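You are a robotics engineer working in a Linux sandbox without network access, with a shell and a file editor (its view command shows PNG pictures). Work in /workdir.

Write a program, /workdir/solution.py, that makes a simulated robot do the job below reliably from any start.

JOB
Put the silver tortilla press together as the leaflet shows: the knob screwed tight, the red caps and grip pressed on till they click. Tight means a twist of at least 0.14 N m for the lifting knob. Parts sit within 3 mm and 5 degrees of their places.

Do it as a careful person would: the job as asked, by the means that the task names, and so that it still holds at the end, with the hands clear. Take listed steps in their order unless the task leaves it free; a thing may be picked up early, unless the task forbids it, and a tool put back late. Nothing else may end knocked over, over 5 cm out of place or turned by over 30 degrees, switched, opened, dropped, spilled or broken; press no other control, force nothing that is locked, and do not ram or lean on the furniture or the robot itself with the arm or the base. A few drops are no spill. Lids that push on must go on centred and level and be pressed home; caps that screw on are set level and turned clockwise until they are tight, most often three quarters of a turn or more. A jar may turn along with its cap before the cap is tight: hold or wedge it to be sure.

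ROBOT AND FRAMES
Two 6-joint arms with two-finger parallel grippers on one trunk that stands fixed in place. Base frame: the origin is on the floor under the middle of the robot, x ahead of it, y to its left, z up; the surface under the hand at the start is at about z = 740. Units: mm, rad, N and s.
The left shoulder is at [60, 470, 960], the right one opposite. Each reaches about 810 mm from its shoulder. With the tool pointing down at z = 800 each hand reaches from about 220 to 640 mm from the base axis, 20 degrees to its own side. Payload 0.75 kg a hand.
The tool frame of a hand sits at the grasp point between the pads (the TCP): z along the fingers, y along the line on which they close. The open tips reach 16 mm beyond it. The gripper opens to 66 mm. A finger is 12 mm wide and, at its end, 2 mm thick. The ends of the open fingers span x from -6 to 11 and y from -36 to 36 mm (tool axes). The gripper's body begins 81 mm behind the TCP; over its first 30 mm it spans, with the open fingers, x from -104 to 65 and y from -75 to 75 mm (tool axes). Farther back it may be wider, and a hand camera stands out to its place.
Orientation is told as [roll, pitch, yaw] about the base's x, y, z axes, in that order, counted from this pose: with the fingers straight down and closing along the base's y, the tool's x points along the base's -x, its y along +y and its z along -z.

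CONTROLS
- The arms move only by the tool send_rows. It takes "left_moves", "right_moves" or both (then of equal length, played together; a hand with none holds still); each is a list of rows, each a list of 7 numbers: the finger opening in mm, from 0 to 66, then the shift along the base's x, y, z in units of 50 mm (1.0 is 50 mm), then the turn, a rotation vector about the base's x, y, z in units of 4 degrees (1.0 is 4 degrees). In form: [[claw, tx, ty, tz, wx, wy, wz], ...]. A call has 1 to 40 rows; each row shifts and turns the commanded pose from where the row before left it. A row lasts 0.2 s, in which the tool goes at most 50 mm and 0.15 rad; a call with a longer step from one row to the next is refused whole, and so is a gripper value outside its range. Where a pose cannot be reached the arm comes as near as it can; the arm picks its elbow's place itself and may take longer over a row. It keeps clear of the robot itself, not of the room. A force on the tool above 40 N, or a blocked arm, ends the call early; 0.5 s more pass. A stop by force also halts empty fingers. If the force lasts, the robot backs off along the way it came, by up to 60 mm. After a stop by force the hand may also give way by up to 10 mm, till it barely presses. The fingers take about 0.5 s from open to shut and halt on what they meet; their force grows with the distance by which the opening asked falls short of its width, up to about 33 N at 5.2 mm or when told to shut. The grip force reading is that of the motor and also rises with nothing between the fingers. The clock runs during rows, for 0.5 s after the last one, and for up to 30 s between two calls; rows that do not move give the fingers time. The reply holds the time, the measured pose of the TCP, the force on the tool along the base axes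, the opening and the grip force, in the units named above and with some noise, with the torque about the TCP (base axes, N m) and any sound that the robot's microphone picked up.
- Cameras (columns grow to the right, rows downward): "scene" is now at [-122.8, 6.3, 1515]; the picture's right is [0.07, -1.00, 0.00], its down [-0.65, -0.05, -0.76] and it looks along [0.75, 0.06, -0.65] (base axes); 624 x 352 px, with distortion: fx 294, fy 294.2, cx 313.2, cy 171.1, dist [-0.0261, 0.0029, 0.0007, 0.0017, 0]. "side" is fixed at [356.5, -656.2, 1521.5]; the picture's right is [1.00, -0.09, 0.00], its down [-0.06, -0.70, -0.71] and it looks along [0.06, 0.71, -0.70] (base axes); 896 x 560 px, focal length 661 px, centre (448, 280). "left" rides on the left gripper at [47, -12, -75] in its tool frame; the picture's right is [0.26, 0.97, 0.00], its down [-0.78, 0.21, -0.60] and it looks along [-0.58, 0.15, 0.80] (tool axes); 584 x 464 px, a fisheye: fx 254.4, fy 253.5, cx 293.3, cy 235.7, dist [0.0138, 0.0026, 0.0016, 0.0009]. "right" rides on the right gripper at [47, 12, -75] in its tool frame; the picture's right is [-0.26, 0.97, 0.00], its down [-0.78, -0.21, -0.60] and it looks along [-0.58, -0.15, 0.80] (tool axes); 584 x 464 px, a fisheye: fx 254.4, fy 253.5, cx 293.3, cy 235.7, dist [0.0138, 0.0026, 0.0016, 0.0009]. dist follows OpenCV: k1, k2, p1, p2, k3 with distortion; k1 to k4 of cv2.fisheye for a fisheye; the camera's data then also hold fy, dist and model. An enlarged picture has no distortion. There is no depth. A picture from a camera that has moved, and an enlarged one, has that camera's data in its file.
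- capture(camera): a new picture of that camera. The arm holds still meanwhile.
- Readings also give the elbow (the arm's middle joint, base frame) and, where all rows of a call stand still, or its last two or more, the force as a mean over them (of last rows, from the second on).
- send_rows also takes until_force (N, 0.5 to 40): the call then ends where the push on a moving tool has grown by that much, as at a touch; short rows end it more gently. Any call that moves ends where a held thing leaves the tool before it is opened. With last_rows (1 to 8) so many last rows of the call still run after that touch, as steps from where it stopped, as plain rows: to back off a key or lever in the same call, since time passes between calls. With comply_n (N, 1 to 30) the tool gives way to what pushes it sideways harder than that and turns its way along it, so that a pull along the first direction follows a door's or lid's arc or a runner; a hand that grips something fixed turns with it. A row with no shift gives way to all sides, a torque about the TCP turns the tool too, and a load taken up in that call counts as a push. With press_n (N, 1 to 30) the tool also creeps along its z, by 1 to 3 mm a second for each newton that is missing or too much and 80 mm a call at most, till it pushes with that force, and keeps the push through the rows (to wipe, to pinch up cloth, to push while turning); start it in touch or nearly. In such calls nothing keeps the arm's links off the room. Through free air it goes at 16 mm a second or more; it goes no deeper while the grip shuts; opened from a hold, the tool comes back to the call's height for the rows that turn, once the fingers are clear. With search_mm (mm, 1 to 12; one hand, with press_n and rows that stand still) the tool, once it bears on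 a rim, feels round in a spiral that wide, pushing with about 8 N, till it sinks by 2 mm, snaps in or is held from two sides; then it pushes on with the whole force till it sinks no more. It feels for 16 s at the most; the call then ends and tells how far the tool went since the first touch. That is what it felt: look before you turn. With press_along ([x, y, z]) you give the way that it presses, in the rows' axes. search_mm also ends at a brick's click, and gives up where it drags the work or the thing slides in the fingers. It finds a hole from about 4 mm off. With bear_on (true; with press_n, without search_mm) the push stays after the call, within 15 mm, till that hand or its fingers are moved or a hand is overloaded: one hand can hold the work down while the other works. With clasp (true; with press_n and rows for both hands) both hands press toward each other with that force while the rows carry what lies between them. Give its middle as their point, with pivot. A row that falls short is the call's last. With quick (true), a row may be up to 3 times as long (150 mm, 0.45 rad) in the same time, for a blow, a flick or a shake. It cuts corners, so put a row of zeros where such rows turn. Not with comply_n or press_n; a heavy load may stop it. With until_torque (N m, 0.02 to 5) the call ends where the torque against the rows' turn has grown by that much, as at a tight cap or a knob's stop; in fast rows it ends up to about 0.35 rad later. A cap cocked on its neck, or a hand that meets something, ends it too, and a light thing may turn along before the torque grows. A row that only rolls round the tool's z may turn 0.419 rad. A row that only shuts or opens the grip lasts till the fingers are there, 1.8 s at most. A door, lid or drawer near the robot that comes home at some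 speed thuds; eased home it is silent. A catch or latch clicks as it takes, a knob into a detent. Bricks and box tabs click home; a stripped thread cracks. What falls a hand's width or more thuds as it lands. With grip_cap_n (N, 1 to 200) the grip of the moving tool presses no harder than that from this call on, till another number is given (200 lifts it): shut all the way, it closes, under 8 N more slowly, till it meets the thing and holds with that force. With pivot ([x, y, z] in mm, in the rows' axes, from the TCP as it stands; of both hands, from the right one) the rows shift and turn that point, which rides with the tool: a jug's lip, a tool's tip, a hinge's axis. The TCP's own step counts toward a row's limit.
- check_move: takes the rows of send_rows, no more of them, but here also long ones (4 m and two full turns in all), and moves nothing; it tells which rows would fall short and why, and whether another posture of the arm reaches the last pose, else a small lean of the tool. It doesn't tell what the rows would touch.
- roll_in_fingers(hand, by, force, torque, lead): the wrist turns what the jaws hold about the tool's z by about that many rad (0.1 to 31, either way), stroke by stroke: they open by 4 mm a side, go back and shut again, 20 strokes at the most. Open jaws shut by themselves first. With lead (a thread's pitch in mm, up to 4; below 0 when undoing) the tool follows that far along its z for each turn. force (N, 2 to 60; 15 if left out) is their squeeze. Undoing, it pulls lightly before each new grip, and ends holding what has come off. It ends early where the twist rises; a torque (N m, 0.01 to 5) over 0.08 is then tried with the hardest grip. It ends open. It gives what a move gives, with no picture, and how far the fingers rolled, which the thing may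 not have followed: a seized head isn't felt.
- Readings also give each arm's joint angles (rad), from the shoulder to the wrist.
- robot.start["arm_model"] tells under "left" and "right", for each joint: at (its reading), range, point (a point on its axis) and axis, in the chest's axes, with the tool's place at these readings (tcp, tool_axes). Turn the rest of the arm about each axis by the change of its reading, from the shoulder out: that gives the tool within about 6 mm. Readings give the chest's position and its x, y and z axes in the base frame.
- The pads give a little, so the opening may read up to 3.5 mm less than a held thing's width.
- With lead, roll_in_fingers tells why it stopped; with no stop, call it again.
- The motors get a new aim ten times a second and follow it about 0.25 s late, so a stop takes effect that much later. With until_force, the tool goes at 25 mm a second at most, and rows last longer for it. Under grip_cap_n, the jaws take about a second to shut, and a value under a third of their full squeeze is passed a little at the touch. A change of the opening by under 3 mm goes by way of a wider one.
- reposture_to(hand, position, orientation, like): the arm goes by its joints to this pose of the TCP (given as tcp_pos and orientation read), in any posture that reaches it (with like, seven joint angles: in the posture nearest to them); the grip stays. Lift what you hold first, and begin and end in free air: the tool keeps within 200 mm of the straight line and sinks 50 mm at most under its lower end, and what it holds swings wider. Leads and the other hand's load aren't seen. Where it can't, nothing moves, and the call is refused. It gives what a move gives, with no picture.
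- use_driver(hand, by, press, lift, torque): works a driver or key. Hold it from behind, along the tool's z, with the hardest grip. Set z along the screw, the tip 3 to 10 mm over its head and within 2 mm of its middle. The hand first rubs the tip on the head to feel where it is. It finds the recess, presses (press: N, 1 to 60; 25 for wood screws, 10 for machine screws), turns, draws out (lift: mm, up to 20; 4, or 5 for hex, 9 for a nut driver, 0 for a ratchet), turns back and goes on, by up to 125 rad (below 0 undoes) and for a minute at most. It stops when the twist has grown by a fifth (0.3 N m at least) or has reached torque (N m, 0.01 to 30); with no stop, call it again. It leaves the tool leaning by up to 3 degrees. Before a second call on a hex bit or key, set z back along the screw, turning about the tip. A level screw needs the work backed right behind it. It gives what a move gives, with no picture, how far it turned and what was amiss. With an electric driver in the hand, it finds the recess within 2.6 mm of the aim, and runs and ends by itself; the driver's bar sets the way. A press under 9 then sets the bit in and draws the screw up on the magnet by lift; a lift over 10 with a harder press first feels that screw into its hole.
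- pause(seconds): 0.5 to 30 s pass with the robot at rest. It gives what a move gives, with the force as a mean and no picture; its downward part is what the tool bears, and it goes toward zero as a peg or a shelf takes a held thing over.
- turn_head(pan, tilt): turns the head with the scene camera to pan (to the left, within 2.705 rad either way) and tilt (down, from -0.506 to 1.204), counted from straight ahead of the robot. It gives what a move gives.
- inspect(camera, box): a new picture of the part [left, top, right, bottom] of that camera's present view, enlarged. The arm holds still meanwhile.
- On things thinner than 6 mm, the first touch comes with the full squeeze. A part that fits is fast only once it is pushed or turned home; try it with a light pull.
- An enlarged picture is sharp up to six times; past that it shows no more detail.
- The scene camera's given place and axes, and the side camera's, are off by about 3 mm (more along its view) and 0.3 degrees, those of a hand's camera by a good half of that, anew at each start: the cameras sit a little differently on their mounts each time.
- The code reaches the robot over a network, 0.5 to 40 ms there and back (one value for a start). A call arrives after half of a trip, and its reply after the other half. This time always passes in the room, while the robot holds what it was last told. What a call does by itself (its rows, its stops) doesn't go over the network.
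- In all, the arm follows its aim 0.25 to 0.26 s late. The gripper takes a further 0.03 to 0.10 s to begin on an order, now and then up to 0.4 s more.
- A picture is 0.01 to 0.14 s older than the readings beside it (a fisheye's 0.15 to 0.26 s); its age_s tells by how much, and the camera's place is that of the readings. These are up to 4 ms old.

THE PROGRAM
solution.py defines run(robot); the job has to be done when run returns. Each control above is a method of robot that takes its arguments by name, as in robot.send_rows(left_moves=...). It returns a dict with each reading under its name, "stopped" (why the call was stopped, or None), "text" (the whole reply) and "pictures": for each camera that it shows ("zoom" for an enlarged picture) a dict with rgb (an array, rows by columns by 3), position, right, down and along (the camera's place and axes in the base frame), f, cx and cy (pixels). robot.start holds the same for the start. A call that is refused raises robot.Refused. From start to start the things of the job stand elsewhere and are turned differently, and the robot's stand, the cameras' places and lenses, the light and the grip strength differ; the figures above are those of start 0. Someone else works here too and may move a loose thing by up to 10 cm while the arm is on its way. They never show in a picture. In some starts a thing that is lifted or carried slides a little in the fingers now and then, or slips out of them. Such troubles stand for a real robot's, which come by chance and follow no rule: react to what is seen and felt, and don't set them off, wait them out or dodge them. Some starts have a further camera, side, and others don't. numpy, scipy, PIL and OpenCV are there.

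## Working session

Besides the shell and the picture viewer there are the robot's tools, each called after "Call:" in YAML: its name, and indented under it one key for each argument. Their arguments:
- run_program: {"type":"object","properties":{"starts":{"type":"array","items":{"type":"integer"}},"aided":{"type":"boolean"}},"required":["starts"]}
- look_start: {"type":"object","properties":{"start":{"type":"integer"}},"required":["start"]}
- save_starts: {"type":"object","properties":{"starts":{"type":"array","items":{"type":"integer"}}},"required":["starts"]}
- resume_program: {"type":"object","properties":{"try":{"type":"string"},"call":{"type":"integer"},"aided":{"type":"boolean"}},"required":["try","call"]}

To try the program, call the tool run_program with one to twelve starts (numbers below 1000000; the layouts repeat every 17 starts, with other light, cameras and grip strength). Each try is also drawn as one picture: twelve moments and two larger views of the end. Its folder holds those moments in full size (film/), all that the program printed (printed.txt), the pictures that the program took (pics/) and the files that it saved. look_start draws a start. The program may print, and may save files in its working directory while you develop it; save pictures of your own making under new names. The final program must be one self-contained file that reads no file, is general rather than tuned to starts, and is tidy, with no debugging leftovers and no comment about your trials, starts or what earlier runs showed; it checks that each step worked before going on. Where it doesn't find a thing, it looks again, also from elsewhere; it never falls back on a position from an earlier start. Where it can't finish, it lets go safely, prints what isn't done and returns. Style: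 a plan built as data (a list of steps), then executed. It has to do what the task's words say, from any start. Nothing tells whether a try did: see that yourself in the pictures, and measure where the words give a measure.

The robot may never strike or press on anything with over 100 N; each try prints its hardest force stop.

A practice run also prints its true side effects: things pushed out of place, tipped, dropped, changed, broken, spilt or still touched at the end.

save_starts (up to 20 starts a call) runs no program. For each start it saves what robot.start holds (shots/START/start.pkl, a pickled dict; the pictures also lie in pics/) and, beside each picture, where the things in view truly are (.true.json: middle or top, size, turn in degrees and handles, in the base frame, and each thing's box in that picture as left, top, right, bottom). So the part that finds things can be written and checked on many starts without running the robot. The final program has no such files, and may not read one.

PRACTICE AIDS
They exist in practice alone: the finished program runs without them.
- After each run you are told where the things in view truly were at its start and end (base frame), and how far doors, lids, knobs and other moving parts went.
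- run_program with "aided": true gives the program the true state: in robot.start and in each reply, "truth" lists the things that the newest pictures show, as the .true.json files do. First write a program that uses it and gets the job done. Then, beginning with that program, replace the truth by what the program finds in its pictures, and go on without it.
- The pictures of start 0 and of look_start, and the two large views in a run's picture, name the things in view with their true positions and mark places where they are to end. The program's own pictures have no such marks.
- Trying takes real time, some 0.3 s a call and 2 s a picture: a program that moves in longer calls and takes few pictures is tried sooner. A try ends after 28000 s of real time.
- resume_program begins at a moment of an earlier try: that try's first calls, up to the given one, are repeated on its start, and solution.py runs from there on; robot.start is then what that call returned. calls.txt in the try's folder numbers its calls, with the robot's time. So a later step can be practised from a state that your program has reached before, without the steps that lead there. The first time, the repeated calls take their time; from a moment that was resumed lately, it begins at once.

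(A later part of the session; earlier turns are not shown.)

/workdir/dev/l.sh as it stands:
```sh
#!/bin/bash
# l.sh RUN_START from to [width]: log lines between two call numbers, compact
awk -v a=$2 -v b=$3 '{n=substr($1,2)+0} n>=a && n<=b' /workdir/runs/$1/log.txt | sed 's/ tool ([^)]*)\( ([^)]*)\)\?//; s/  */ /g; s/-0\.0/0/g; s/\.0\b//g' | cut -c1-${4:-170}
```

```bash
cd /workdir; cat dev/hook.py dev/fake.py dev/ld.py dev/s.sh dev/subs.py; ls runs | tail -12
```

```text
import io, os, pickle, sys, time, traceback
np.set_printoptions(precision=1, suppress=True, linewidth=200)
DEV = dict(calls=0, clock=0.0, truth={}, shots=0, t0=time.time(), job=None)
os.makedirs('ov', exist_ok=True)
def log(*a):
    with open('log.txt', 'a') as f: print(f"[{DEV['calls']} {DEV['clock']:.0f}/{time.time() - DEV['t0']:.0f}]", *a, file=f)
def fm(v, n=1): return '(' + ' '.join(f'{x:.{n}f}' for x in np.ravel(v)) + ')'
def six(T): return fm(np.r_[T[:3, 3], np.degrees(rotvec(T[:3, :3]))])
def where(T):
    tilt = np.degrees(np.arccos(np.clip(T[2, 2], -1, 1))); a = T[:3, 2] if 45 < tilt < 135 else T[:3, 0]
    return f'({T[0,3]:.0f},{T[1,3]:.0f},{T[2,3]:.0f} y{np.degrees(np.arctan2(a[1], a[0])):.0f} t{tilt:.0f})'
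class Counted:
    def __init__(s, r): s.r, s.start, s.Refused = r, r.start, r.Refused
    def __getattr__(s, name):
        def call(**k):
            DEV['calls'] += 1
            r = getattr(s.r, name)(**k)
            DEV['clock'] = r.get('clock', DEV['clock'])
            if r.get('truth'): DEV['truth'] = r['truth']
            if r.get('stopped') or r.get('heard') or 'out of reach' in r['text']:
                log('  !', name, 'stopped:', r.get('stopped'), 'heard:', r.get('heard'), 'OOR' * ('out of reach' in r['text']))
            with open('calls.pk', 'ab') as f:
                pickle.dump((DEV['calls'], name, k, {a: b for a, b in r.items() if a not in ('pictures', 'arm_model')}), f)
            return r
        return call
def shared():
    d = {}
    for n, v in list(globals().items()):
        if isinstance(v, (type, Kind, Seat, Solid)) and not n.startswith('_'): d[n] = v
        if isinstance(v, Kind):
            d[n + '.solid'] = v.solid
            d.update({f'{n}.g{i}': g for i, g in enumerate(list(v.grasps) + list(v.hauls))})
    return {n: v for n, v in d.items() if not isinstance(v, type) or v.__module__ == Job.__module__}
def dumps(job):
    ids = {id(v): n for n, v in shared().items()}; ids[id(DEV['job'].robot)] = 'robot'
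    class P(pickle.Pickler):
        def persistent_id(s, o): return 'none' if isinstance(o, View) else ids.get(id(o))
        def reducer_override(s, o):
            if type(o).__module__ == Job.__module__ and not isinstance(o, type): return object.__new__, (type(o),), o.__dict__
            return NotImplemented
    for h in DEV['job'].hands: h.reply = {k: v for k, v in h.reply.items() if k not in ('pictures', 'arm_model')}
    b = io.BytesIO(); P(b).dump(job)
    return b.getvalue()
def save_state(job, i):
    pickle.dump((i, dumps(job)), open(f"st_{DEV['calls']}.pkl", 'wb'))
def load_state(robot, blob):
    d = dict(shared(), robot=robot, none=None)
    class U(pickle.Unpickler):
        def persistent_load(s, n): return d[n]
    job = U(io.BytesIO(blob)).load()
    (job if isinstance(job, Job) else job[0]).head.tiles = []
    return job
def overlay(shots, bodies, blockers):
    ims = []
    for view, camera in shots:
        im = cv2.resize(view.rgb[..., ::-1], None, fx=2, fy=2, interpolation=cv2.INTER_CUBIC)
        for b in bodies:
            q = visible_edges(view, camera, b, list(bodies) + blockers)[0]
            for u, v in view.pixels(q) * 2 + 0.5: cv2.circle(im, (int(u * 4), int(v * 4)), 4, (0, 255, 0) if b.parent is None or isinstance(b.parent, Part) else (0, 255, 255), -1, 8, 2)
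        ims.append(im)
    DEV['shots'] += 1
    cv2.imwrite(f"ov/{DEV['calls']:04d}.jpg", np.hstack(ims), [cv2.IMWRITE_JPEG_QUALITY, 80])
_align = align
def align(shots, hands, parts, span):
    room = hands[0].room
    bodies = [p for p in room.parts if any(p.root is q.root for q in parts)]
    rel = [[inv(h.now) @ p.world for p in parts] for h in hands]
    blob = dumps((DEV['job'], [({k: x for k, x in v.__dict__.items() if k != 'levels'}, c) for v, c in shots], hands, parts, span))
    ok = _align(shots, hands, parts, span)
    if not ok or len(hands) > 1 and span > NEAR or min(p.score / p.kind.score for p in parts) < 0.8:
        open(f"lk_{DEV['calls']}_{span:.0f}.pk", 'wb').write(blob)
    moved = ' '.join(fm(apply(inv(hands[0].now) @ p.world, p.solid.centre) - apply(r, p.solid.centre)) for p, r in zip(parts, rel[0]))
    log('   look', ''.join(h.side[0] for h in hands), f'{span:.0f}', 'ok' if ok else 'FAIL', ' '.join(f'{p.name[:5]}:{p.score:.2f}/{p.count:.0f}' for p in bodies), moved,
        'tool', ' '.join(six(h.tool.T) for h in hands), *(['held', six(h.held.T @ h.grasp.T)] for h in hands[:1] if h.held is not None and False),
        ''.join(' slip' + six(h.held.T @ h.grasp.T) for h in hands if h.held is not None))
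    overlay(shots, bodies, hands[0].shapes() + hands[0].other.shapes())
    return ok
def traced(owner, name, before=None, after=None):
    old = owner[name] if isinstance(owner, dict) else getattr(owner, name)
    def new(*a, **k):
        if before: log(before(*a, **k))
        r = old(*a, **k)
        if after: log(after(*a, **k))
        return r
    owner.__setitem__(name, new) if isinstance(owner, dict) else setattr(owner, name, new)
G = globals()
traced(G, 'take', lambda h, p, hold: f' take {h.side} {p.name} {where(p.world)} s{hold.grasp.slant} c{hold.cost:.1f}',
       lambda h, p, hold: f'  pinched w{h.width:.1f} off {six(inv(p.world @ hold.T) @ h.now)}')
traced(G, 'put', lambda h, T: f' put {where(T)}')
traced(G, 'draw', lambda h, poses, f: f' draw to {where(poses[-1])}', lambda h, poses, f: f'  drawn {where(h.held.world)}')
traced(G, 'haul_base', lambda j, h, d: f' haul e{h.end} raised {h.raised} w{np.abs(h.wring).max():.0f} to {where(h.poses[-1])}', lambda j, h, d: f'  hauled {where(j.base.T)}')
traced(Job, 'survey', None, lambda j: ' survey ' + ' '.join(f'{p.name[:5]}{where(p.world)}' for p in [j.base] + j.loose()) + f' drift {fm(j.room.drift)}')
traced(Fitting, 'steer', None, lambda s, p, *a, **k: f'  steer {fm(p)} -> {fm(s.error())}')
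traced(Fitting, 'push', None, lambda s, p, *a, **k: f'  push {fm(p)} -> {fm(s.error())}')
traced(Fitting, 'look', None, lambda s, *a: f'    error {fm(s.error())} mid {fm(s.error(s.part.solid.centre))} base {where(s.job.base.T)}')
traced(Fitting, 'squeeze', None, lambda s, f: f'  squeeze {f} -> {fm(s.error())} clicked {s.hand.clicked}')
traced(Fitting, 'leave', None, lambda s: '  left; misfits ' + ' '.join(f'{p.name[:5]}{fm(misfit(p))}' for p in s.job.room.parts if p.seat not in (None, BASE_SEAT) and isinstance(p.parent, Part)))
traced(Hand, 'roll', None, lambda h, a, *b, **k: f'  roll {a:.2f} -> {h.q[5] * h.chain.sign:.2f} twist {h.twist:.2f} w{h.width:.1f}')
_recover = Job.recover
def recover(job):
    e = sys.exc_info()
    if e[1]:
        log('TROUBLE', e[1], '@', ' '.join(f.name for f in traceback.extract_tb(e[2])[1:] if f.name != 'new'))
        print(f"[{DEV['calls']}]", str(e[1])[:80]); DEV['troubles'] = DEV.get('troubles', 0) + 1
        if DEV['troubles'] > MOST_TROUBLES: raise KeyboardInterrupt
    _recover(job)
Job.recover = recover
MOST_TROUBLES, LAST_STEP = 3, 99
def run(robot):
    robot = Counted(robot)
    first, job = (STATE[0], load_state(robot, STATE[1])) if 'STATE' in G else (0, Job(robot))
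    DEV['job'] = job
    try:
        for i, (name, step, seat) in list(enumerate(PLAN))[first:LAST_STEP + 1]:
            log('STEP', i, name); save_state(job, i)
            reason = carry_through(job, step, seat, fresh=i == 0)
            if reason is not None:
                return print('FAILED', name, reason)
        save_state(job, i + 1)
        job.recover()
        print('DONE', f"real {time.time() - DEV['t0']:.0f}")
    except KeyboardInterrupt: print('gave up at', name)
    except Exception: log(traceback.format_exc()); print('CRASH', traceback.format_exc()[-120:])
"""Kinematic dry run: python3 dev/fake.py N..."""
import sys,pickle,time,os,traceback
os.environ['OMP_NUM_THREADS']='1'
for m in 'geom cam solid fit kin arm parts kinds room hand find look plan haul job steps'.split():
    exec(compile(open(f'/workdir/src/k_{m}.py').read(),f'/workdir/src/k_{m}.py','exec'))
np.set_printoptions(precision=0,suppress=True,linewidth=200)
def where(T):
    tilt=np.degrees(np.arccos(np.clip(T[2,2],-1,1))); a=T[:3,2] if 45<tilt<135 else T[:3,0]
    return f'({T[0,3]:.0f},{T[1,3]:.0f},{np.degrees(np.arctan2(a[1],a[0])):.0f}'+(f' t{tilt:.0f})' if tilt>15 else ')')
class Robot:
    class Refused(Exception): pass
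    def __init__(s,n):
        s.n=n; s.lay=pickle.load(open(f'/workdir/dev/lay/{n}.pkl','rb')); st=pickle.load(open(f'/workdir/shots/{n}/start.pkl','rb'))
        s.q={k:np.delete(st[k+'_joint angles'],2) for k in('left','right')}; s.ch={k:Chain(k) for k in s.q}; s.w={k:66. for k in s.q}
        s.T={k:s.ch[k].forward(s.q[k]) for k in s.q}; s.clock=0; s.turned=0; s.looks=0
        s.start=dict(s.reply(),pictures=st['pictures'])
    def reply(s,stopped=None,heard=None,tw=0):
        r=dict(stopped=stopped,text='',heard=heard)
        for k in s.q:
            T=s.T[k]; r.update({k+'_tcp_pos':T[:3,3].copy(),k+'_orientation':Rotation.from_matrix(T[:3,:3]@DOWN).as_euler('xyz'),k+'_joint angles':np.insert(s.q[k],2,0),k+'_wrist_torque':-tw*T[:3,2],k+'_gripper_width':s.w[k]})
        return r
    def reposture_to(s,**k): return s.reply()
    def capture(s,camera): return dict(s.reply(),pictures=s.start['pictures'])
    def pause(s,seconds): s.clock+=seconds; return s.reply()
    def send_rows(s,left_moves=None,right_moves=None,until_torque=None,**o):
        heard=None
        for k,rows,h in zip(('left','right'),(left_moves,right_moves),JOB.hands):
            if rows is None: continue
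            assert len(rows)<=40
            s.clock+=.2*len(rows)+.5
            s.q[k]=h.aim.copy(); s.T[k]=s.ch[k].forward(s.q[k]); s.w[k]=rows[-1][0] or h.grasp.width
            if norm(h.exert)>14: heard='snap'
        if until_torque: s.turned+=1
        return s.reply('torque' if until_torque and s.turned>7 else None,heard,0.3*(s.turned>7))
BAND*=0
def look(hands,parts,span=NEAR): hands[0].robot.looks+=len(hands); hands[0].robot.clock+=.5; return [None]
def check_stance(*a): pass
def survey(job):
    job.go_home()
    if not job.base.found:
        job.room.lay_out(job.robot.lay[0])
        for p,(n,T) in zip(job.room.parts,job.robot.lay[1]): p.T,p.found=T,True
Job.survey=survey
_init=Job.__init__
def init(s,r):
    global JOB; JOB=s; _init(s,r)
Job.__init__=init
OUT=[]
def say(t): OUT.append(t)
_pick,_put,_own,_leave,_ct,_rec,_draw,_rel=pick,put,own,Fitting.leave,carry_through,Job.recover,draw,release
def own(h,p,hold): say(f'\n   {h.side[0].upper()} {p.name[:5]}{where(p.world)} s{hold.grasp.slant} c{hold.cost:.1f}'); _own(h,p,hold)
def draw(h,poses,f): _draw(h,poses,f); say(f' drag{where(h.held.world)}'+'^'*bool(h.exert[2]>5))
def put(h,T): say(f' ->{where(T)}'); _put(h,T)
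def leave(s): say(f' =>c{s.hold.cost:.1f}'+(f' rho{s.hand.chain.leverage(s.hand.now):.0f}' if s.part.kind is UPPER else '')+' w'*(len(s.eyes)>1)); _leave(s)
Fitting.leave=leave
_push=Fitting.push
Fitting.push=lambda s,p,roll=0.: _push(s,(p[0],p[1],max(p[2],0)),roll)
_ins=Fitting.insert
Fitting.insert=lambda s,d: (_ins(s,d),s.push((0,0,0)))
def rec(s):
    if sys.exc_info()[1]:
        say('\n !!! '+str(sys.exc_info()[1])+' @ '+' '.join(f'{f.name}:{f.lineno}' for f in traceback.extract_tb(sys.exc_info()[2])[1:]))
        pickle.dump([(p.world,p.seat and SEATS.index(p.seat)) for p in s.room.parts]+[(h.q,h.width,h.claw) for h in s.hands],open(f'/tmp/fail{s.robot.n}.pkl','wb'))
        raise SystemExit
    _rec(s)
Job.recover=rec
def failed(n):
    job=Job(Robot(n)); job.survey(); st=pickle.load(open(f'/tmp/fail{n}.pkl','rb'))
    for p,(T,i) in zip(job.room.parts,st): p.T,p.seat=T,None if i is None else SEATS[i]
    for p in job.room.parts:
        if p.seat not in (None,BASE_SEAT): p.attach(job.seated(p.seat.on))
    for h,(q,w,c) in zip(job.hands,st[-2:]): job.robot.q[h.side]=q; job.robot.T[h.side]=h.chain.forward(q); job.robot.w[h.side]=w; h.claw=c
    for h in job.hands: h.read(job.robot.reply()); h.rest()
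    return job
if __name__=='__main__':
  for n in map(int,sys.argv[1:]):
    r=Robot(n); t0=time.time(); del OUT[:]
    try: run(r)
    except SystemExit: pass
    except Exception: say(traceback.format_exc())
    print(f'== {n}: cpu {time.time()-t0:.0f} sim {r.clock:.0f} looks {r.looks}',''.join(OUT).replace('\n   ',' | '),flush=True)
"""helpers: load(run, call) -> job from a saved state"""
import sys,os
_argv=sys.argv; sys.argv=sys.argv[:1]
os.environ['OMP_NUM_THREADS']='1'
for m in 'geom cam solid fit kin arm parts kinds room hand find look plan haul job steps'.split():
    exec(compile(open(f'/workdir/src/k_{m}.py').read(),f'/workdir/src/k_{m}.py','exec'))
os.makedirs('/tmp/w',exist_ok=True); os.chdir('/tmp/w'); exec(open('/workdir/dev/hook.py').read()); sys.argv=_argv
def calls(run):
    f=open(f'/workdir/runs/{run}/calls.pk','rb'); out={}
    while True:
        try: n,*r=pickle.load(f); out[n]=r
        except EOFError: return out
def load(run,call): return load_state(None,pickle.load(open(f'/workdir/runs/{run}/st_{call}.pkl','rb'))[1])
import json
def picture(run,name):
    d=json.load(open(f'/workdir/runs/{run}/pics/{name}.json')); d['rgb']=cv2.imread(f'/workdir/runs/{run}/pics/{name}.png')[...,::-1].copy(); return d
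def draw_on(view,bodies,blockers=(),camera=None,k=1):
    im=cv2.resize(view.rgb[...,::-1],None,fx=k,fy=k)
    for b in bodies:
        for u,v in view.pixels(visible_edges(view,camera or Frame(view.T),b,list(blockers))[0])*k+(k-1)/2: cv2.circle(im,(int(u*4),int(v*4)),4,(0,255,0),-1,8,2)
    return im
def look_state(run,name):
    job,shots,hands,parts,span=load_state(None,open(f'/workdir/runs/{run}/{name}.pk','rb').read()); DEV['job']=job; out=[]
    for d,c in shots:
        v=object.__new__(View); v.__dict__.update(d); v.levels={}; out.append((v,c))
    return job,out,hands,parts,span
def crop_on(view,camera,bodies,blockers,point,half=60,k=5):
    im=draw_on(view,bodies,blockers,camera,k); u,v=(view.pixels(apply(inv(camera.world),point))*k).astype(int); h=half*k
    return cv2.copyMakeBorder(im,h,h,h,h,0)[v:v+2*h,u:u+2*h]
#!/bin/bash
# s.sh RUN_startS a b : very compact log on one line
dev/l.sh $1 $2 $3 ${4:-130} | grep -v -E 'look [lr]+ 3 ok' | cut -d' ' -f1,3- | sed 's/ base ([^)]*)//; s/:\([0-9.]*\)\/[0-9]*/\1/g; s/\[//; s/ -> />/' | tr '\n' ';'; echo
def sub(f,a,b):
    f=f if '/' in f else f'/workdir/src/k_{f}.py'
    s=open(f).read(); assert s.count(a)==1,(f,s.count(a),a); open(f,'w').write(s.replace(a,b))
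def cut(f,a,b,new):
    """replaces from a up to (not including) b; b None = end of file"""
    f=f if '/' in f else f'/workdir/src/k_{f}.py'
    s=open(f).read(); i=s.index(a); j=len(s) if b is None else s.index(b,i+1); open(f,'w').write(s[:i]+new+s[j:])
039_start16
039_start9
040_start0
040_start3
040_start7
041_start0
041_start3
041_start7
042_start13
042_start3
042_start5
042_start7
```

```bash
cd /workdir; cat dev/l.sh; for s in 3 5 7 13; do echo == $s; grep -n -E 'STEP|TROUBLE|heard: [a-z]' runs/042_start$s/log.txt | cut -c1-150 | cut -d: -f2- | tr '\n' ';'; echo; done
```

```text
#!/bin/bash
# l.sh RUN_START from to [width]: log lines between two call numbers, compact
awk -v a=$2 -v b=$3 '{n=substr($1,2)+0} n>=a && n<=b' /workdir/runs/$1/log.txt | sed 's/ tool ([^)]*)\( ([^)]*)\)\?//; s/  */ /g; s/-0\.0/0/g; s/\.0\b//g' | cut -c1-${4:-170}
== 3
[4 2/4] STEP 0 set the base where both hands reach it;[54 130/266] TROUBLE the cap is not where it should be @ bring_near park hop put release look;[211 317/615] STEP 1 lay the lower plate on the base;[252 368/681] STEP 2 lay the upper plate between the low ears;[310 434/791] STEP 3 push a pin through the hinge;[358 496/892] STEP 4 press a cap on the hinge pin;[407 555/1003]   ! send_rows stopped: None heard: snap ;[408 556/1006]   ! send_rows stopped: None heard: pop ;[420 565/1026] STEP 5 set the knob on its stud;[459 609/1086] STEP 6 screw the knob tight;[551 794/1354] STEP 7 centre the upper plate;[551 794/1354] STEP 8 lay the lever between the tall ears;[670 924/1560] STEP 9 push a pin through the lever;[786 1046/1745] TROUBLE the pin does not slide home @ slip_in insert;[832 1103/1837] TROUBLE no hand can pick up the pin @ slip_in bring fetch picks;[865 1144/1919] TROUBLE no hand can pick up the pin @ slip_in bring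 fetch picks;
== 5
[4 2/4] STEP 0 set the base where both hands reach it;[262 331/690] STEP 1 lay the lower plate on the base;[323 453/790] STEP 2 lay the upper plate between the low ears;[398 532/925] STEP 3 push a pin through the hinge;[461 603/1044] STEP 4 press a cap on the hinge pin;[512 660/1147]   ! send_rows stopped: None heard: snap ;[525 670/1172] STEP 5 set the knob on its stud;[577 728/1255] STEP 6 screw the knob tight;[668 903/1500] STEP 7 centre the upper plate;[744 976/1615] TROUBLE the upper plate does not lie true @ centre;[849 1079/1773] TROUBLE the upper plate does not lie true @ centre;[919 1144/1879] STEP 8 lay the lever between the tall ears;[922 1150/1884] TROUBLE the pin is not where it should be @ lay bring fetch clear park picks glance look;[934 1166/1906] TROUBLE the pin is not where it should be @ lay bring fetch clear park picks glance look;
== 7
[4 2/5] STEP 0 set the base where both hands reach it;[172 269/571] STEP 1 lay the lower plate on the base;[212 344/641] STEP 2 lay the upper plate between the low ears;[264 401/743] STEP 3 push a pin through the hinge;[316 470/854] STEP 4 press a cap on the hinge pin;[376 539/996]   ! send_rows stopped: None heard: snap ;[389 548/1024] STEP 5 set the knob on its stud;[420 585/1078] STEP 6 screw the knob tight;[509 783/1392] STEP 7 centre the upper plate;[509 783/1392] STEP 8 lay the lever between the tall ears;[546 829/1462] TROUBLE the lever is not where it should be @ lay enter_fork look look;[641 936/1646] STEP 9 push a pin through the lever;[694 1012/1744] STEP 10 press a cap on the lever pin;[775 1115/1892]   ! send_rows stopped: None heard: snap ;[781 1120/1906]   ! send_rows stopped: None heard: pop ;[783 1122/1910]   ! send_rows stopped: None heard: snap ;[788 1125/1918] STEP 11 press the grip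 on the lever;[837 1190/2031]   ! send_rows stopped: None heard: snap ;[850 1200/2057] STEP 12 look the press over;
== 13
[4 2/4] STEP 0 set the base where both hands reach it;[328 467/959] STEP 1 lay the lower plate on the base;[393 563/1066] STEP 2 lay the upper plate between the low ears;[443 622/1164] STEP 3 push a pin through the hinge;[494 685/1266] STEP 4 press a cap on the hinge pin;[563 769/1406]   ! send_rows stopped: None heard: snap ;[576 779/1430] STEP 5 set the knob on its stud;[606 814/1480] STEP 6 screw the knob tight;[691 1003/1723] STEP 7 centre the upper plate;[717 1028/1763] STEP 8 lay the lever between the tall ears;[739 1057/1800] TROUBLE the lever is not where it should be @ lay bring come_in look look;[834 1166/1966] TROUBLE the lever has slid too far in the fingers @ lay set_down look look;[925 1265/2136] TROUBLE the lever has slid too far in the fingers @ lay set_down look look;
```

```bash
cd /workdir; dev/l.sh 042_start3 380 420; echo; dev/l.sh 042_start7 745 790; echo; dev/l.sh 042_start3 700 790
```

```text
[381 532/943] look r 3 ok base:0.60/242 upper:0.59/178 lower:0.65/90 pin:0.57/71 (-0.1 -0.7 -2) 
[383 534/946] pinched w20.4 off (-0.5 -0.4 0.1 -0.2 -0.1 0.1)
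[386 535/953] look lr 32 ok base:0.63/396 upper:0.61/262 lower:0.57/159 pin:0.52/84 cap:0.70/78 (-0.4 0 -0.7) (-2.7 3.7 5.6) slip(-0.3 0.8 -2.7 0.5 4.2 -0.5)
[386 535/953] error (2.6 -1.2 36.8) mid (1.5 -1.6 36.7) base (374,-53,740 y89 t0)
[388 540/961] steer (0 0 17.5) -> (0.7 -0.7 17.4)
[391 541/967] look lr 3 ok base:0.64/332 upper:0.58/238 lower:0.57/114 pin:0.53/87 cap:0.68/44 (0 -0.3 0.1) (1.5 -0.8 -0.9) slip(-0.7 0.6 -2.6 1 6.4 -1.2)
[391 541/967] error (-0.2 -1.5 17.9) mid (-0.5 -1.7 17.9) base (374,-53,740 y89 t0)
[396 546/978] steer (0 0 14.5) -> (1.4 -0.2 13.3)
[397 547/981] push (0 0 3.3) -> (-1.5 0.7 7.9)
[398 548/983] push (0 0 1) -> (-0.8 0.7 2.9)
[401 549/988] look lr 3 ok base:0.62/304 upper:0.59/240 lower:0.64/95 pin:0.62/43 cap:0.52/57 (-0.2 0.1 0.1) (0 -0.1 -1.3) slip(-0.1 0.7 -2.7 1 2.2 -1)
[401 549/988] error (-0.7 0.3 1.9) mid (0.3 0.6 1.9) base (374,-53,740 y89 t0)
[402 550/991] squeeze 3 -> (0 -0.1 0.7) clicked False
[403 552/994] squeeze 6 -> (0.3 0.2 0.2) clicked False
[404 552/996] squeeze 9 -> (0.3 0.3 0.1) clicked False
[405 553/998] squeeze 12 -> (0.2 0.4 0) clicked False
[406 554/1000] squeeze 15 -> (0.2 0.6 -0.1) clicked False
[407 555/1003] ! send_rows stopped: None heard: snap 
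[407 555/1003] squeeze 18 -> (-0.4 0.5 -1.1) clicked True
[408 556/1006] ! send_rows stopped: None heard: pop 
[408 556/1006] squeeze 0 -> (-0.8 0.3 -1) clicked True
[411 557/1011] look lr 3 ok base:0.62/280 upper:0.60/243 lower:0.64/95 pin:0.58/61 cap:0.63/48 (0.5 0.4 -0.3) (0 0.1 -0.8) slip(-0.8 1 -2.7 0.9 8.1 -0.9)
[411 557/1011] error (-0.2 -0.1 -1.4) mid (-0.1 -0.1 -1.4) base (375,-53,740 y89 t0)
[420 565/1026] look lr 15 ok base:0.57/422 upper:0.61/324 lower:0.59/91 pin:0.68/108 cap:0.73/95 (-1 -1.1 1.5) 
[420 565/1026] left; misfits upper(0.7 0.3) lower(2.6 0.9) pin(1.3 0.2) cap(1.1 0.1)
[420 565/1026] STEP 5 set the knob on its stud

[746 1087/1832] look l 32 ok base:0.57/286 upper:0.49/124 lower:0.47/118 lever:0.75/41 pin:0.71/70 pin:0.75/43 knob:0.52/69 cap:0.00/0 (-6.2 2.3 1) 
[750 1091/1839] look l 3 ok base:0.59/284 upper:0.57/112 lower:0.47/97 lever:0.65/36 pin:0.68/69 pin:0.73/50 knob:0.57/65 cap:0.00/0 (-0.5 0 -0.7) 
[752 1094/1842] pinched w20.5 off (0.2 -0.4 -0.1 0.1 -0.2 0.1)
[755 1095/1849] look rl 32 ok base:0.60/398 upper:0.61/193 lower:0.53/121 lever:0.69/106 pin:0.55/82 pin:0.76/15 knob:0.54/63 cap:0.67/84 cap:0.00/0 (0.4 -1.4 -0.3) (-5.7
[755 1095/1849] error (5.5 -1.8 30.4) mid (4.8 -1.3 30.3) base (377,95,746 y-90 t7)
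[760 1102/1862] steer (0 0 17.5) -> (-1.1 0.5 18.3)
[763 1103/1867] look rl 3 ok base:0.58/373 upper:0.65/175 lower:0.53/111 lever:0.68/96 pin:0.61/87 pin:0.82/29 knob:0.49/59 cap:0.70/74 cap:0.00/0 (-0.3 -0.3 0.8) (2.5 0.
[763 1103/1867] error (-2.6 2.8 18.4) mid (-2.5 2.7 18.4) base (377,96,746 y-90 t6)
[768 1109/1878] steer (0 0 14.5) -> (-0.9 1.6 15.5)
[769 1110/1880] push (0 0 5.5) -> (-0.6 0.8 6.7)
[770 1111/1882] push (0 0 1) -> (-0.6 1 1.5)
[773 1112/1888] look rl 3 ok base:0.60/308 upper:0.60/161 lower:0.49/88 lever:0.68/112 pin:0.61/41 pin:0.77/13 knob:0.55/76 cap:0.71/63 cap:0.00/0 (0.6 0.3 -0.8) (0.3 -0.
[773 1112/1888] error (0.3 -0.1 -0.5) mid (0.5 -0.3 -0.5) base (377,95,746 y-90 t6)
[774 1114/1890] squeeze 3 -> (0.4 -0.3 -1.7) clicked False
[775 1115/1892] ! send_rows stopped: None heard: snap 
[775 1115/1892] squeeze 6 -> (0.9 -0.2 -2.4) clicked True
[776 1116/1895] squeeze 0 -> (0.7 -0.2 -2.3) clicked True
[779 1117/1901] look rl 3 ok base:0.59/306 upper:0.56/157 lower:0.51/91 lever:0.69/111 pin:0.62/42 pin:0.77/16 knob:0.58/77 cap:0.66/45 cap:0.00/0 (0.2 0.2 -0.3) (0.8 -0.
[779 1117/1901] error (0.5 -0.2 -2.2) mid (0.9 -0.4 -2.2) base (377,95,746 y-90 t6)
[781 1120/1906] ! send_rows stopped: None heard: pop 
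[783 1122/1910] ! send_rows stopped: None heard: snap 
[788 1125/1918] look rl 15 ok base:0.57/417 upper:0.55/202 lower:0.53/118 lever:0.67/155 pin:0.65/84 pin:0.75/51 knob:0.65/104 cap:0.81/71 cap:0.00/0 (0.6 1 0.1) 
[788 1125/1918] left; misfits upper(1.2 0.5) lower(1.7 0.9) lever(1.7 1.4) pin(1.3 0.4) pin(1.6 0.5) knob(0.6 0.1) cap(2.3 0) cap(0 0)
[788 1125/1918] STEP 11 press the grip on the lever
[789 1132/1924] take left grip (722,287,752 y1 t0) s75 c2.2

[702 972/1618] steer (0 0 63) -> (-0.1 0.2 63.1)
[703 973/1620] push (0 0 53.1) -> (-2.3 -1.2 57.7)
[704 974/1622] push (0 0 47.7) -> (-4.1 -2.9 55.6)
[707 975/1627] look rl 3 ok base:0.49/482 upper:0.55/252 lower:0.74/115 lever:0.57/236 pin:0.54/156 pin:0.52/32 knob:0.50/148 cap:0.76/82 (0.4 0.7 -0.7) (-1.2 -0.6 0.4) s
[707 975/1627] error (-3.6 -0.9 59.5) mid (-3.5 0.3 59.4) base (373,-53,740 y90 t0)
[710 979/1631] steer (0 0 63) -> (0.4 0.1 62.9)
[711 980/1632] push (0 0 52.9) -> (0.7 -2.6 59.9)
[714 981/1637] look rl 3 ok base:0.52/481 upper:0.56/282 lower:0.72/115 lever:0.58/265 pin:0.52/165 pin:0.64/43 knob:0.56/164 cap:0.76/82 (0 -0.3 0.3) (0.4 -0.5 0.8) slip
[714 981/1637] error (1.4 -2.7 60.2) mid (1.4 -2.2 60.2) base (373,-53,740 y90 t0)
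[719 987/1644] steer (1.7 0 63) -> (3 -0.2 62.2)
[720 988/1645] push (1.7 0 52.2) -> (-1.9 -1.2 59.6)
[723 990/1651] look rl 3 ok base:0.50/486 upper:0.54/260 lower:0.75/117 lever:0.56/228 pin:0.50/161 pin:0.68/48 knob:0.53/154 cap:0.74/83 (0 -0.1 -0.2) (0.1 -0.5 -0.5) sl
[723 990/1651] error (-2.4 -1.1 59.5) mid (-2.1 -0.7 59.5) base (374,-53,740 y90 t0)
[728 995/1658] steer (-1.7 0 63) -> (1.1 -1.2 62.5)
[729 997/1660] push (-1.7 0 52.5) -> (-6.4 -2 59.4)
[732 998/1666] look rl 3 ok base:0.54/477 upper:0.54/250 lower:0.76/114 lever:0.54/225 pin:0.49/175 pin:0.64/42 knob:0.53/147 cap:0.77/82 (-1.1 1.2 -0.9) (0 0.4 0.3) slip
[732 998/1666] error (-3.1 0 59.7) mid (-4.5 -0.7 59.7) base (373,-53,740 y90 t0)
[737 1003/1671] steer (0 1.7 63) -> (1.1 1.3 63)
[738 1005/1673] push (0 1.7 53) -> (-4.6 0.2 59.7)
[741 1006/1677] look rl 3 ok base:0.54/472 upper:0.54/248 lower:0.74/112 lever:0.53/226 pin:0.51/168 pin:0.60/37 knob:0.53/149 cap:0.75/84 (0.6 -1 0.5) (0 -0.9 0.3) slip(
[741 1006/1677] error (-6.5 -1.2 60) mid (-5.5 -0.2 60) base (374,-53,740 y91 t0)
[746 1011/1683] steer (0 -1.7 63) -> (-1.2 -1.6 64.1)
[747 1013/1685] push (0 -1.7 54.1) -> (-1.5 -2 60.2)
[750 1014/1689] look rl 3 ok base:0.53/486 upper:0.52/253 lower:0.75/116 lever:0.54/225 pin:0.53/169 pin:0.70/49 knob:0.55/153 cap:0.77/82 (-0.3 0.8 -0.4) (-0.1 0.2 -0.4)
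[750 1014/1689] error (-1.1 -1.2 60) mid (-1.1 -1.5 60) base (374,-53,740 y91 t0)
[755 1020/1695] steer (2.2 2.2 63) -> (0.9 4 63)
[756 1021/1697] push (2.2 2.2 53) -> (-0.1 0.7 59.6)
[759 1022/1701] look rl 3 ok base:0.52/497 upper:0.52/255 lower:0.72/117 lever:0.55/226 pin:0.52/157 pin:0.65/43 knob:0.54/155 cap:0.73/84 (0.6 -0.9 0.7) (-0.2 -0.5 0.3) 
[759 1022/1702] error (-2.3 -0.6 60.3) mid (-0.9 0.4 60.3) base (374,-53,740 y91 t0)
[764 1028/1708] steer (-2.2 -2.2 63) -> (-2.5 -1.8 63.8)
[765 1029/1710] push (-2.2 -2.2 53.8) -> (-2.8 -4.7 59.8)
[768 1030/1715] look rl 3 ok base:0.52/484 upper:0.53/255 lower:0.70/116 lever:0.55/223 pin:0.50/169 pin:0.59/36 knob:0.52/157 cap:0.74/82 (-0.2 -0.1 -0.5) (0 0.7 0.2) sl
[768 1030/1715] error (-1.4 -5.2 60.2) mid (-1.9 -5.3 60.2) base (374,-53,740 y91 t0)
[773 1036/1724] steer (2.2 -2.2 63) -> (2.1 -2.2 63.1)
[774 1037/1725] push (2.2 -2.2 53.1) -> (3.9 -3.7 59.2)
[777 1038/1730] look rl 3 ok base:0.50/478 upper:0.54/284 lower:0.74/110 lever:0.60/261 pin:0.59/157 pin:0.63/36 knob:0.56/173 cap:0.76/84 (-0.3 0.3 0) (0.3 -0.2 -0.1) sl
[777 1038/1730] error (5.6 -2 55.1) mid (5 -1.9 55.1) base (374,-53,740 y91 t0)
[782 1044/1738] steer (-2.2 2.2 59.1) -> (-2.7 2.6 59.5)
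[783 1045/1741] push (-2.2 2.2 49.5) -> (-5.4 -0.6 56.4)
[786 1046/1745] look rl 3 ok base:0.50/481 upper:0.54/248 lower:0.76/111 lever:0.53/214 pin:0.49/176 pin:0.63/40 knob:0.51/147 cap:0.71/83 (-0.4 0.6 -2) (-0.6 -1.2 0.2) s
[786 1046/1745] error (-2.2 1.8 59.4) mid (-3.8 1.9 59.4) base (375,-53,740 y92 t0)
[786 1046/1745] TROUBLE the pin does not slide home @ slip_in insert
[788 1053/1754] put (360,-231,744 y-30 t83)
```

```bash
cd /workdir; dev/l.sh 042_start13 790 835 200 | sed 's/ base ([^)]*)//; s/upper.*lever/lever/' | grep -v 'look' ; dev/l.sh 042_start13 790 835 300 | grep -o 'slip.*' | tr '\n' ' '; echo; dev/l.sh 042_start5 668 745 200 | sed 's/ base ([^)]*)//' | cut -c1-150
```

```text
[796 1124/1894] take left lever (449,375,763 y-120 t1) s0 c0.5
[807 1134/1905] pinched w13.2 off (-0.2 0.5 -0.8 0.4 0 -0.4)
[815 1146/1925] error (2.8 7.4 51.5) mid (0.8 7.4 53.2)
[817 1151/1929] steer (4 0 35) -> (4.5 -0.6 35.7)
[820 1152/1933] error (4.2 -0.8 36) mid (3 -0.9 32)
[824 1156/1941] steer (4 0 29) -> (4.4 0.2 28.9)
[825 1158/1942] push (4 0 20.5) -> (3.6 -0.1 19.6)
[826 1159/1945] push (-6 0 16.5) -> (-2.9 0.6 17.6)
[827 1160/1947] push (-4 0 12) -> (-2.3 -1.5 12.1)
[830 1161/1954] error (-1.2 -4.7 14.1) mid (-1.9 -4.7 12.9)
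[831 1165/1961] push (0 0 6) -> (-1.4 -0.3 4.6)
slip(3.6 -0.8 1.3 -0.6 -4.8 1) slip(3.8 0 2.2 -0.4 -4.5 0.9) slip(3.3 0 3.2 -0.8 -2.1 0.3) slip(3.3 0 3.2 -0.8 -2.1 0.3) slip(6.4 -0.3 2.5 -0.7 -1.1 0) slip(6.8 -0.5 2.4 -0.6 0.8 -0.5) 
[668 903/1500] look r 15 ok base:0.68/233 upper:0.68/270 lower:0.51/9 pin:0.80/46 knob:0.87/64 cap:0.82/20 (0.8 2.7 0.3) 
[668 903/1500] STEP 7 centre the upper plate
[668 903/1500] take right upper plate (350,-33,777 y-95 t6) s30 c1.4
[672 910/1508] look r 32 ok base:0.61/97 upper:0.69/240 lower:0.70/49 pin:0.00/0 knob:0.71/75 cap:0.54/23 (5.9 -4.7 3.6) 
[677 915/1514] look r 3 ok base:0.55/69 upper:0.60/192 lower:0.63/40 pin:0.00/0 knob:0.59/66 cap:0.60/38 (-1.8 -0.7 -1) 
[679 918/1517] pinched w11.8 off (-1.7 0 -0.7 -0.2 -0.1 0)
[681 918/1521] look r 3 ok base:0.39/25 upper:0.65/141 lower:0.67/49 pin:0.00/0 knob:0.68/76 cap:0.00/3 (1.3 0 1.2) (1.2 0.9 -1) slip(1.2 0.2 1.1 0.5 
[681 918/1521] error (0 -1.7 -1.4) mid (1.2 -1.6 0.1)
[684 922/1527] push (0 0 -4) -> (1.1 -0.2 1.8)
[686 923/1530] look r 3 ok base:0.48/27 upper:0.63/133 lower:0.71/50 pin:0.00/0 knob:0.70/76 cap:0.25/3 (0.3 0.3 0) (0.9 -2.3 -0.7) slip(1 0.4 1 0.1 1
[686 923/1530] error (0.4 0.6 0.5) mid (-1.3 0.6 1)
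[687 924/1533] push (0 0 -4) -> (-0.4 0.8 1.2)
[692 928/1539] look r 15 ok base:0.62/91 upper:0.66/222 lower:0.67/61 pin:0.00/0 knob:0.65/67 cap:0.53/21 (1.1 -2.6 -0.9) 
[692 928/1539] left; misfits upper(3.6 2.2) lower(2.8 0.9) pin(0.7 0) knob(0.8 0.1) cap(0.6 0)
[692 928/1539] take right upper plate (350,-36,777 y-95 t6) s30 c1.7
[695 931/1544] look r 32 ok base:0.54/102 upper:0.68/237 lower:0.59/29 pin:0.00/0 knob:0.72/72 cap:0.54/35 (2.9 -0.5 2.7) 
[700 936/1550] look r 3 ok base:0.48/71 upper:0.57/193 lower:0.44/34 pin:0.00/0 knob:0.64/66 cap:0.47/27 (-1.1 -0.3 -0.4) 
[703 940/1553] pinched w11.8 off (-0.7 -0.7 -0.2 -0.1 -0.2 0.1)
[705 940/1556] look r 3 ok base:0.52/31 upper:0.62/138 lower:0.57/49 pin:0.00/0 knob:0.69/77 cap:0.28/4 (0.3 0.1 0.3) (1.2 0.7 -0.4) slip(0.2 0.2 0.3 
[705 940/1556] error (-0.1 -1.4 0.1) mid (0.9 -1.3 0.6)
[711 946/1567] push (0 0 -4) -> (0.8 -0.4 0.9)
[713 948/1570] look r 3 ok base:0.50/35 upper:0.63/133 lower:0.54/52 pin:0.00/0 knob:0.67/78 cap:0.38/4 (0.2 0.4 0.5) (-0.9 1.6 0.8) slip(0.3 0.4 0.7 
[713 948/1570] error (0 -1.3 0.1) mid (1.1 -1.2 0.4)
[714 949/1572] push (0 0 -4) -> (0.1 0.9 0.8)
[719 953/1579] look r 15 ok base:0.54/67 upper:0.70/188 lower:0.71/55 pin:0.00/0 knob:0.70/56 cap:0.55/38 (0.9 -1.8 -0.1) 
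[719 953/1579] left; misfits upper(1.7 1.1) lower(0.7 0.8) pin(0.8 0.2) knob(0.5 0.1) cap(0.6 0)
[719 953/1579] take right upper plate (351,-36,777 y-96 t6) s30 c1.8
[722 956/1583] look r 32 ok base:0.68/102 upper:0.68/236 lower:0.69/52 pin:0.00/0 knob:0.71/73 cap:0.57/39 (2.2 1.3 3.8) 
[725 959/1587] look r 3 ok base:0.65/80 upper:0.58/198 lower:0.76/58 pin:0.00/0 knob:0.61/66 cap:0.50/29 (-1.5 -0.7 -0.3) 
[728 962/1591] pinched w11.8 off (-0.3 -0.5 -0.3 -0.2 0.1 0.2)
[730 963/1594] look r 3 ok base:0.46/36 upper:0.64/138 lower:0.76/54 pin:0.00/0 knob:0.68/76 cap:0.31/4 (0.1 0.1 0.5) (-0.8 1.6 0.8) slip(0.1 0.3 0.5 
[730 963/1594] error (0.6 0 -0.3) mid (-2.3 0.1 0.2)
[736 969/1604] push (0 0 -4) -> (0.5 -0.1 1.5)
[738 970/1608] look r 3 ok base:0.50/38 upper:0.62/138 lower:0.75/48 pin:0.00/0 knob:0.69/76 cap:0.08/3 (0.2 -0.1 0.5) (-0.6 0.1 -0.2) slip(0.1 0.2 0.
[738 970/1608] error (0 -0.5 -0.1) mid (0.3 -0.5 0)
[739 972/1609] push (0 0 -4) -> (0.1 -0.2 0.1)
[744 976/1615] look r 15 ok base:0.60/95 upper:0.64/219 lower:0.43/20 pin:0.00/0 knob:0.65/69 cap:0.58/40 (-1.9 0.5 3.7) 
[744 976/1615] left; misfits upper(4.8 0.7) lower(0.9 1.9) pin(0.7 0.2) knob(0.3 0) cap(0.2 0)
[744 976/1615] TROUBLE the upper plate does not lie true @ centre
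```

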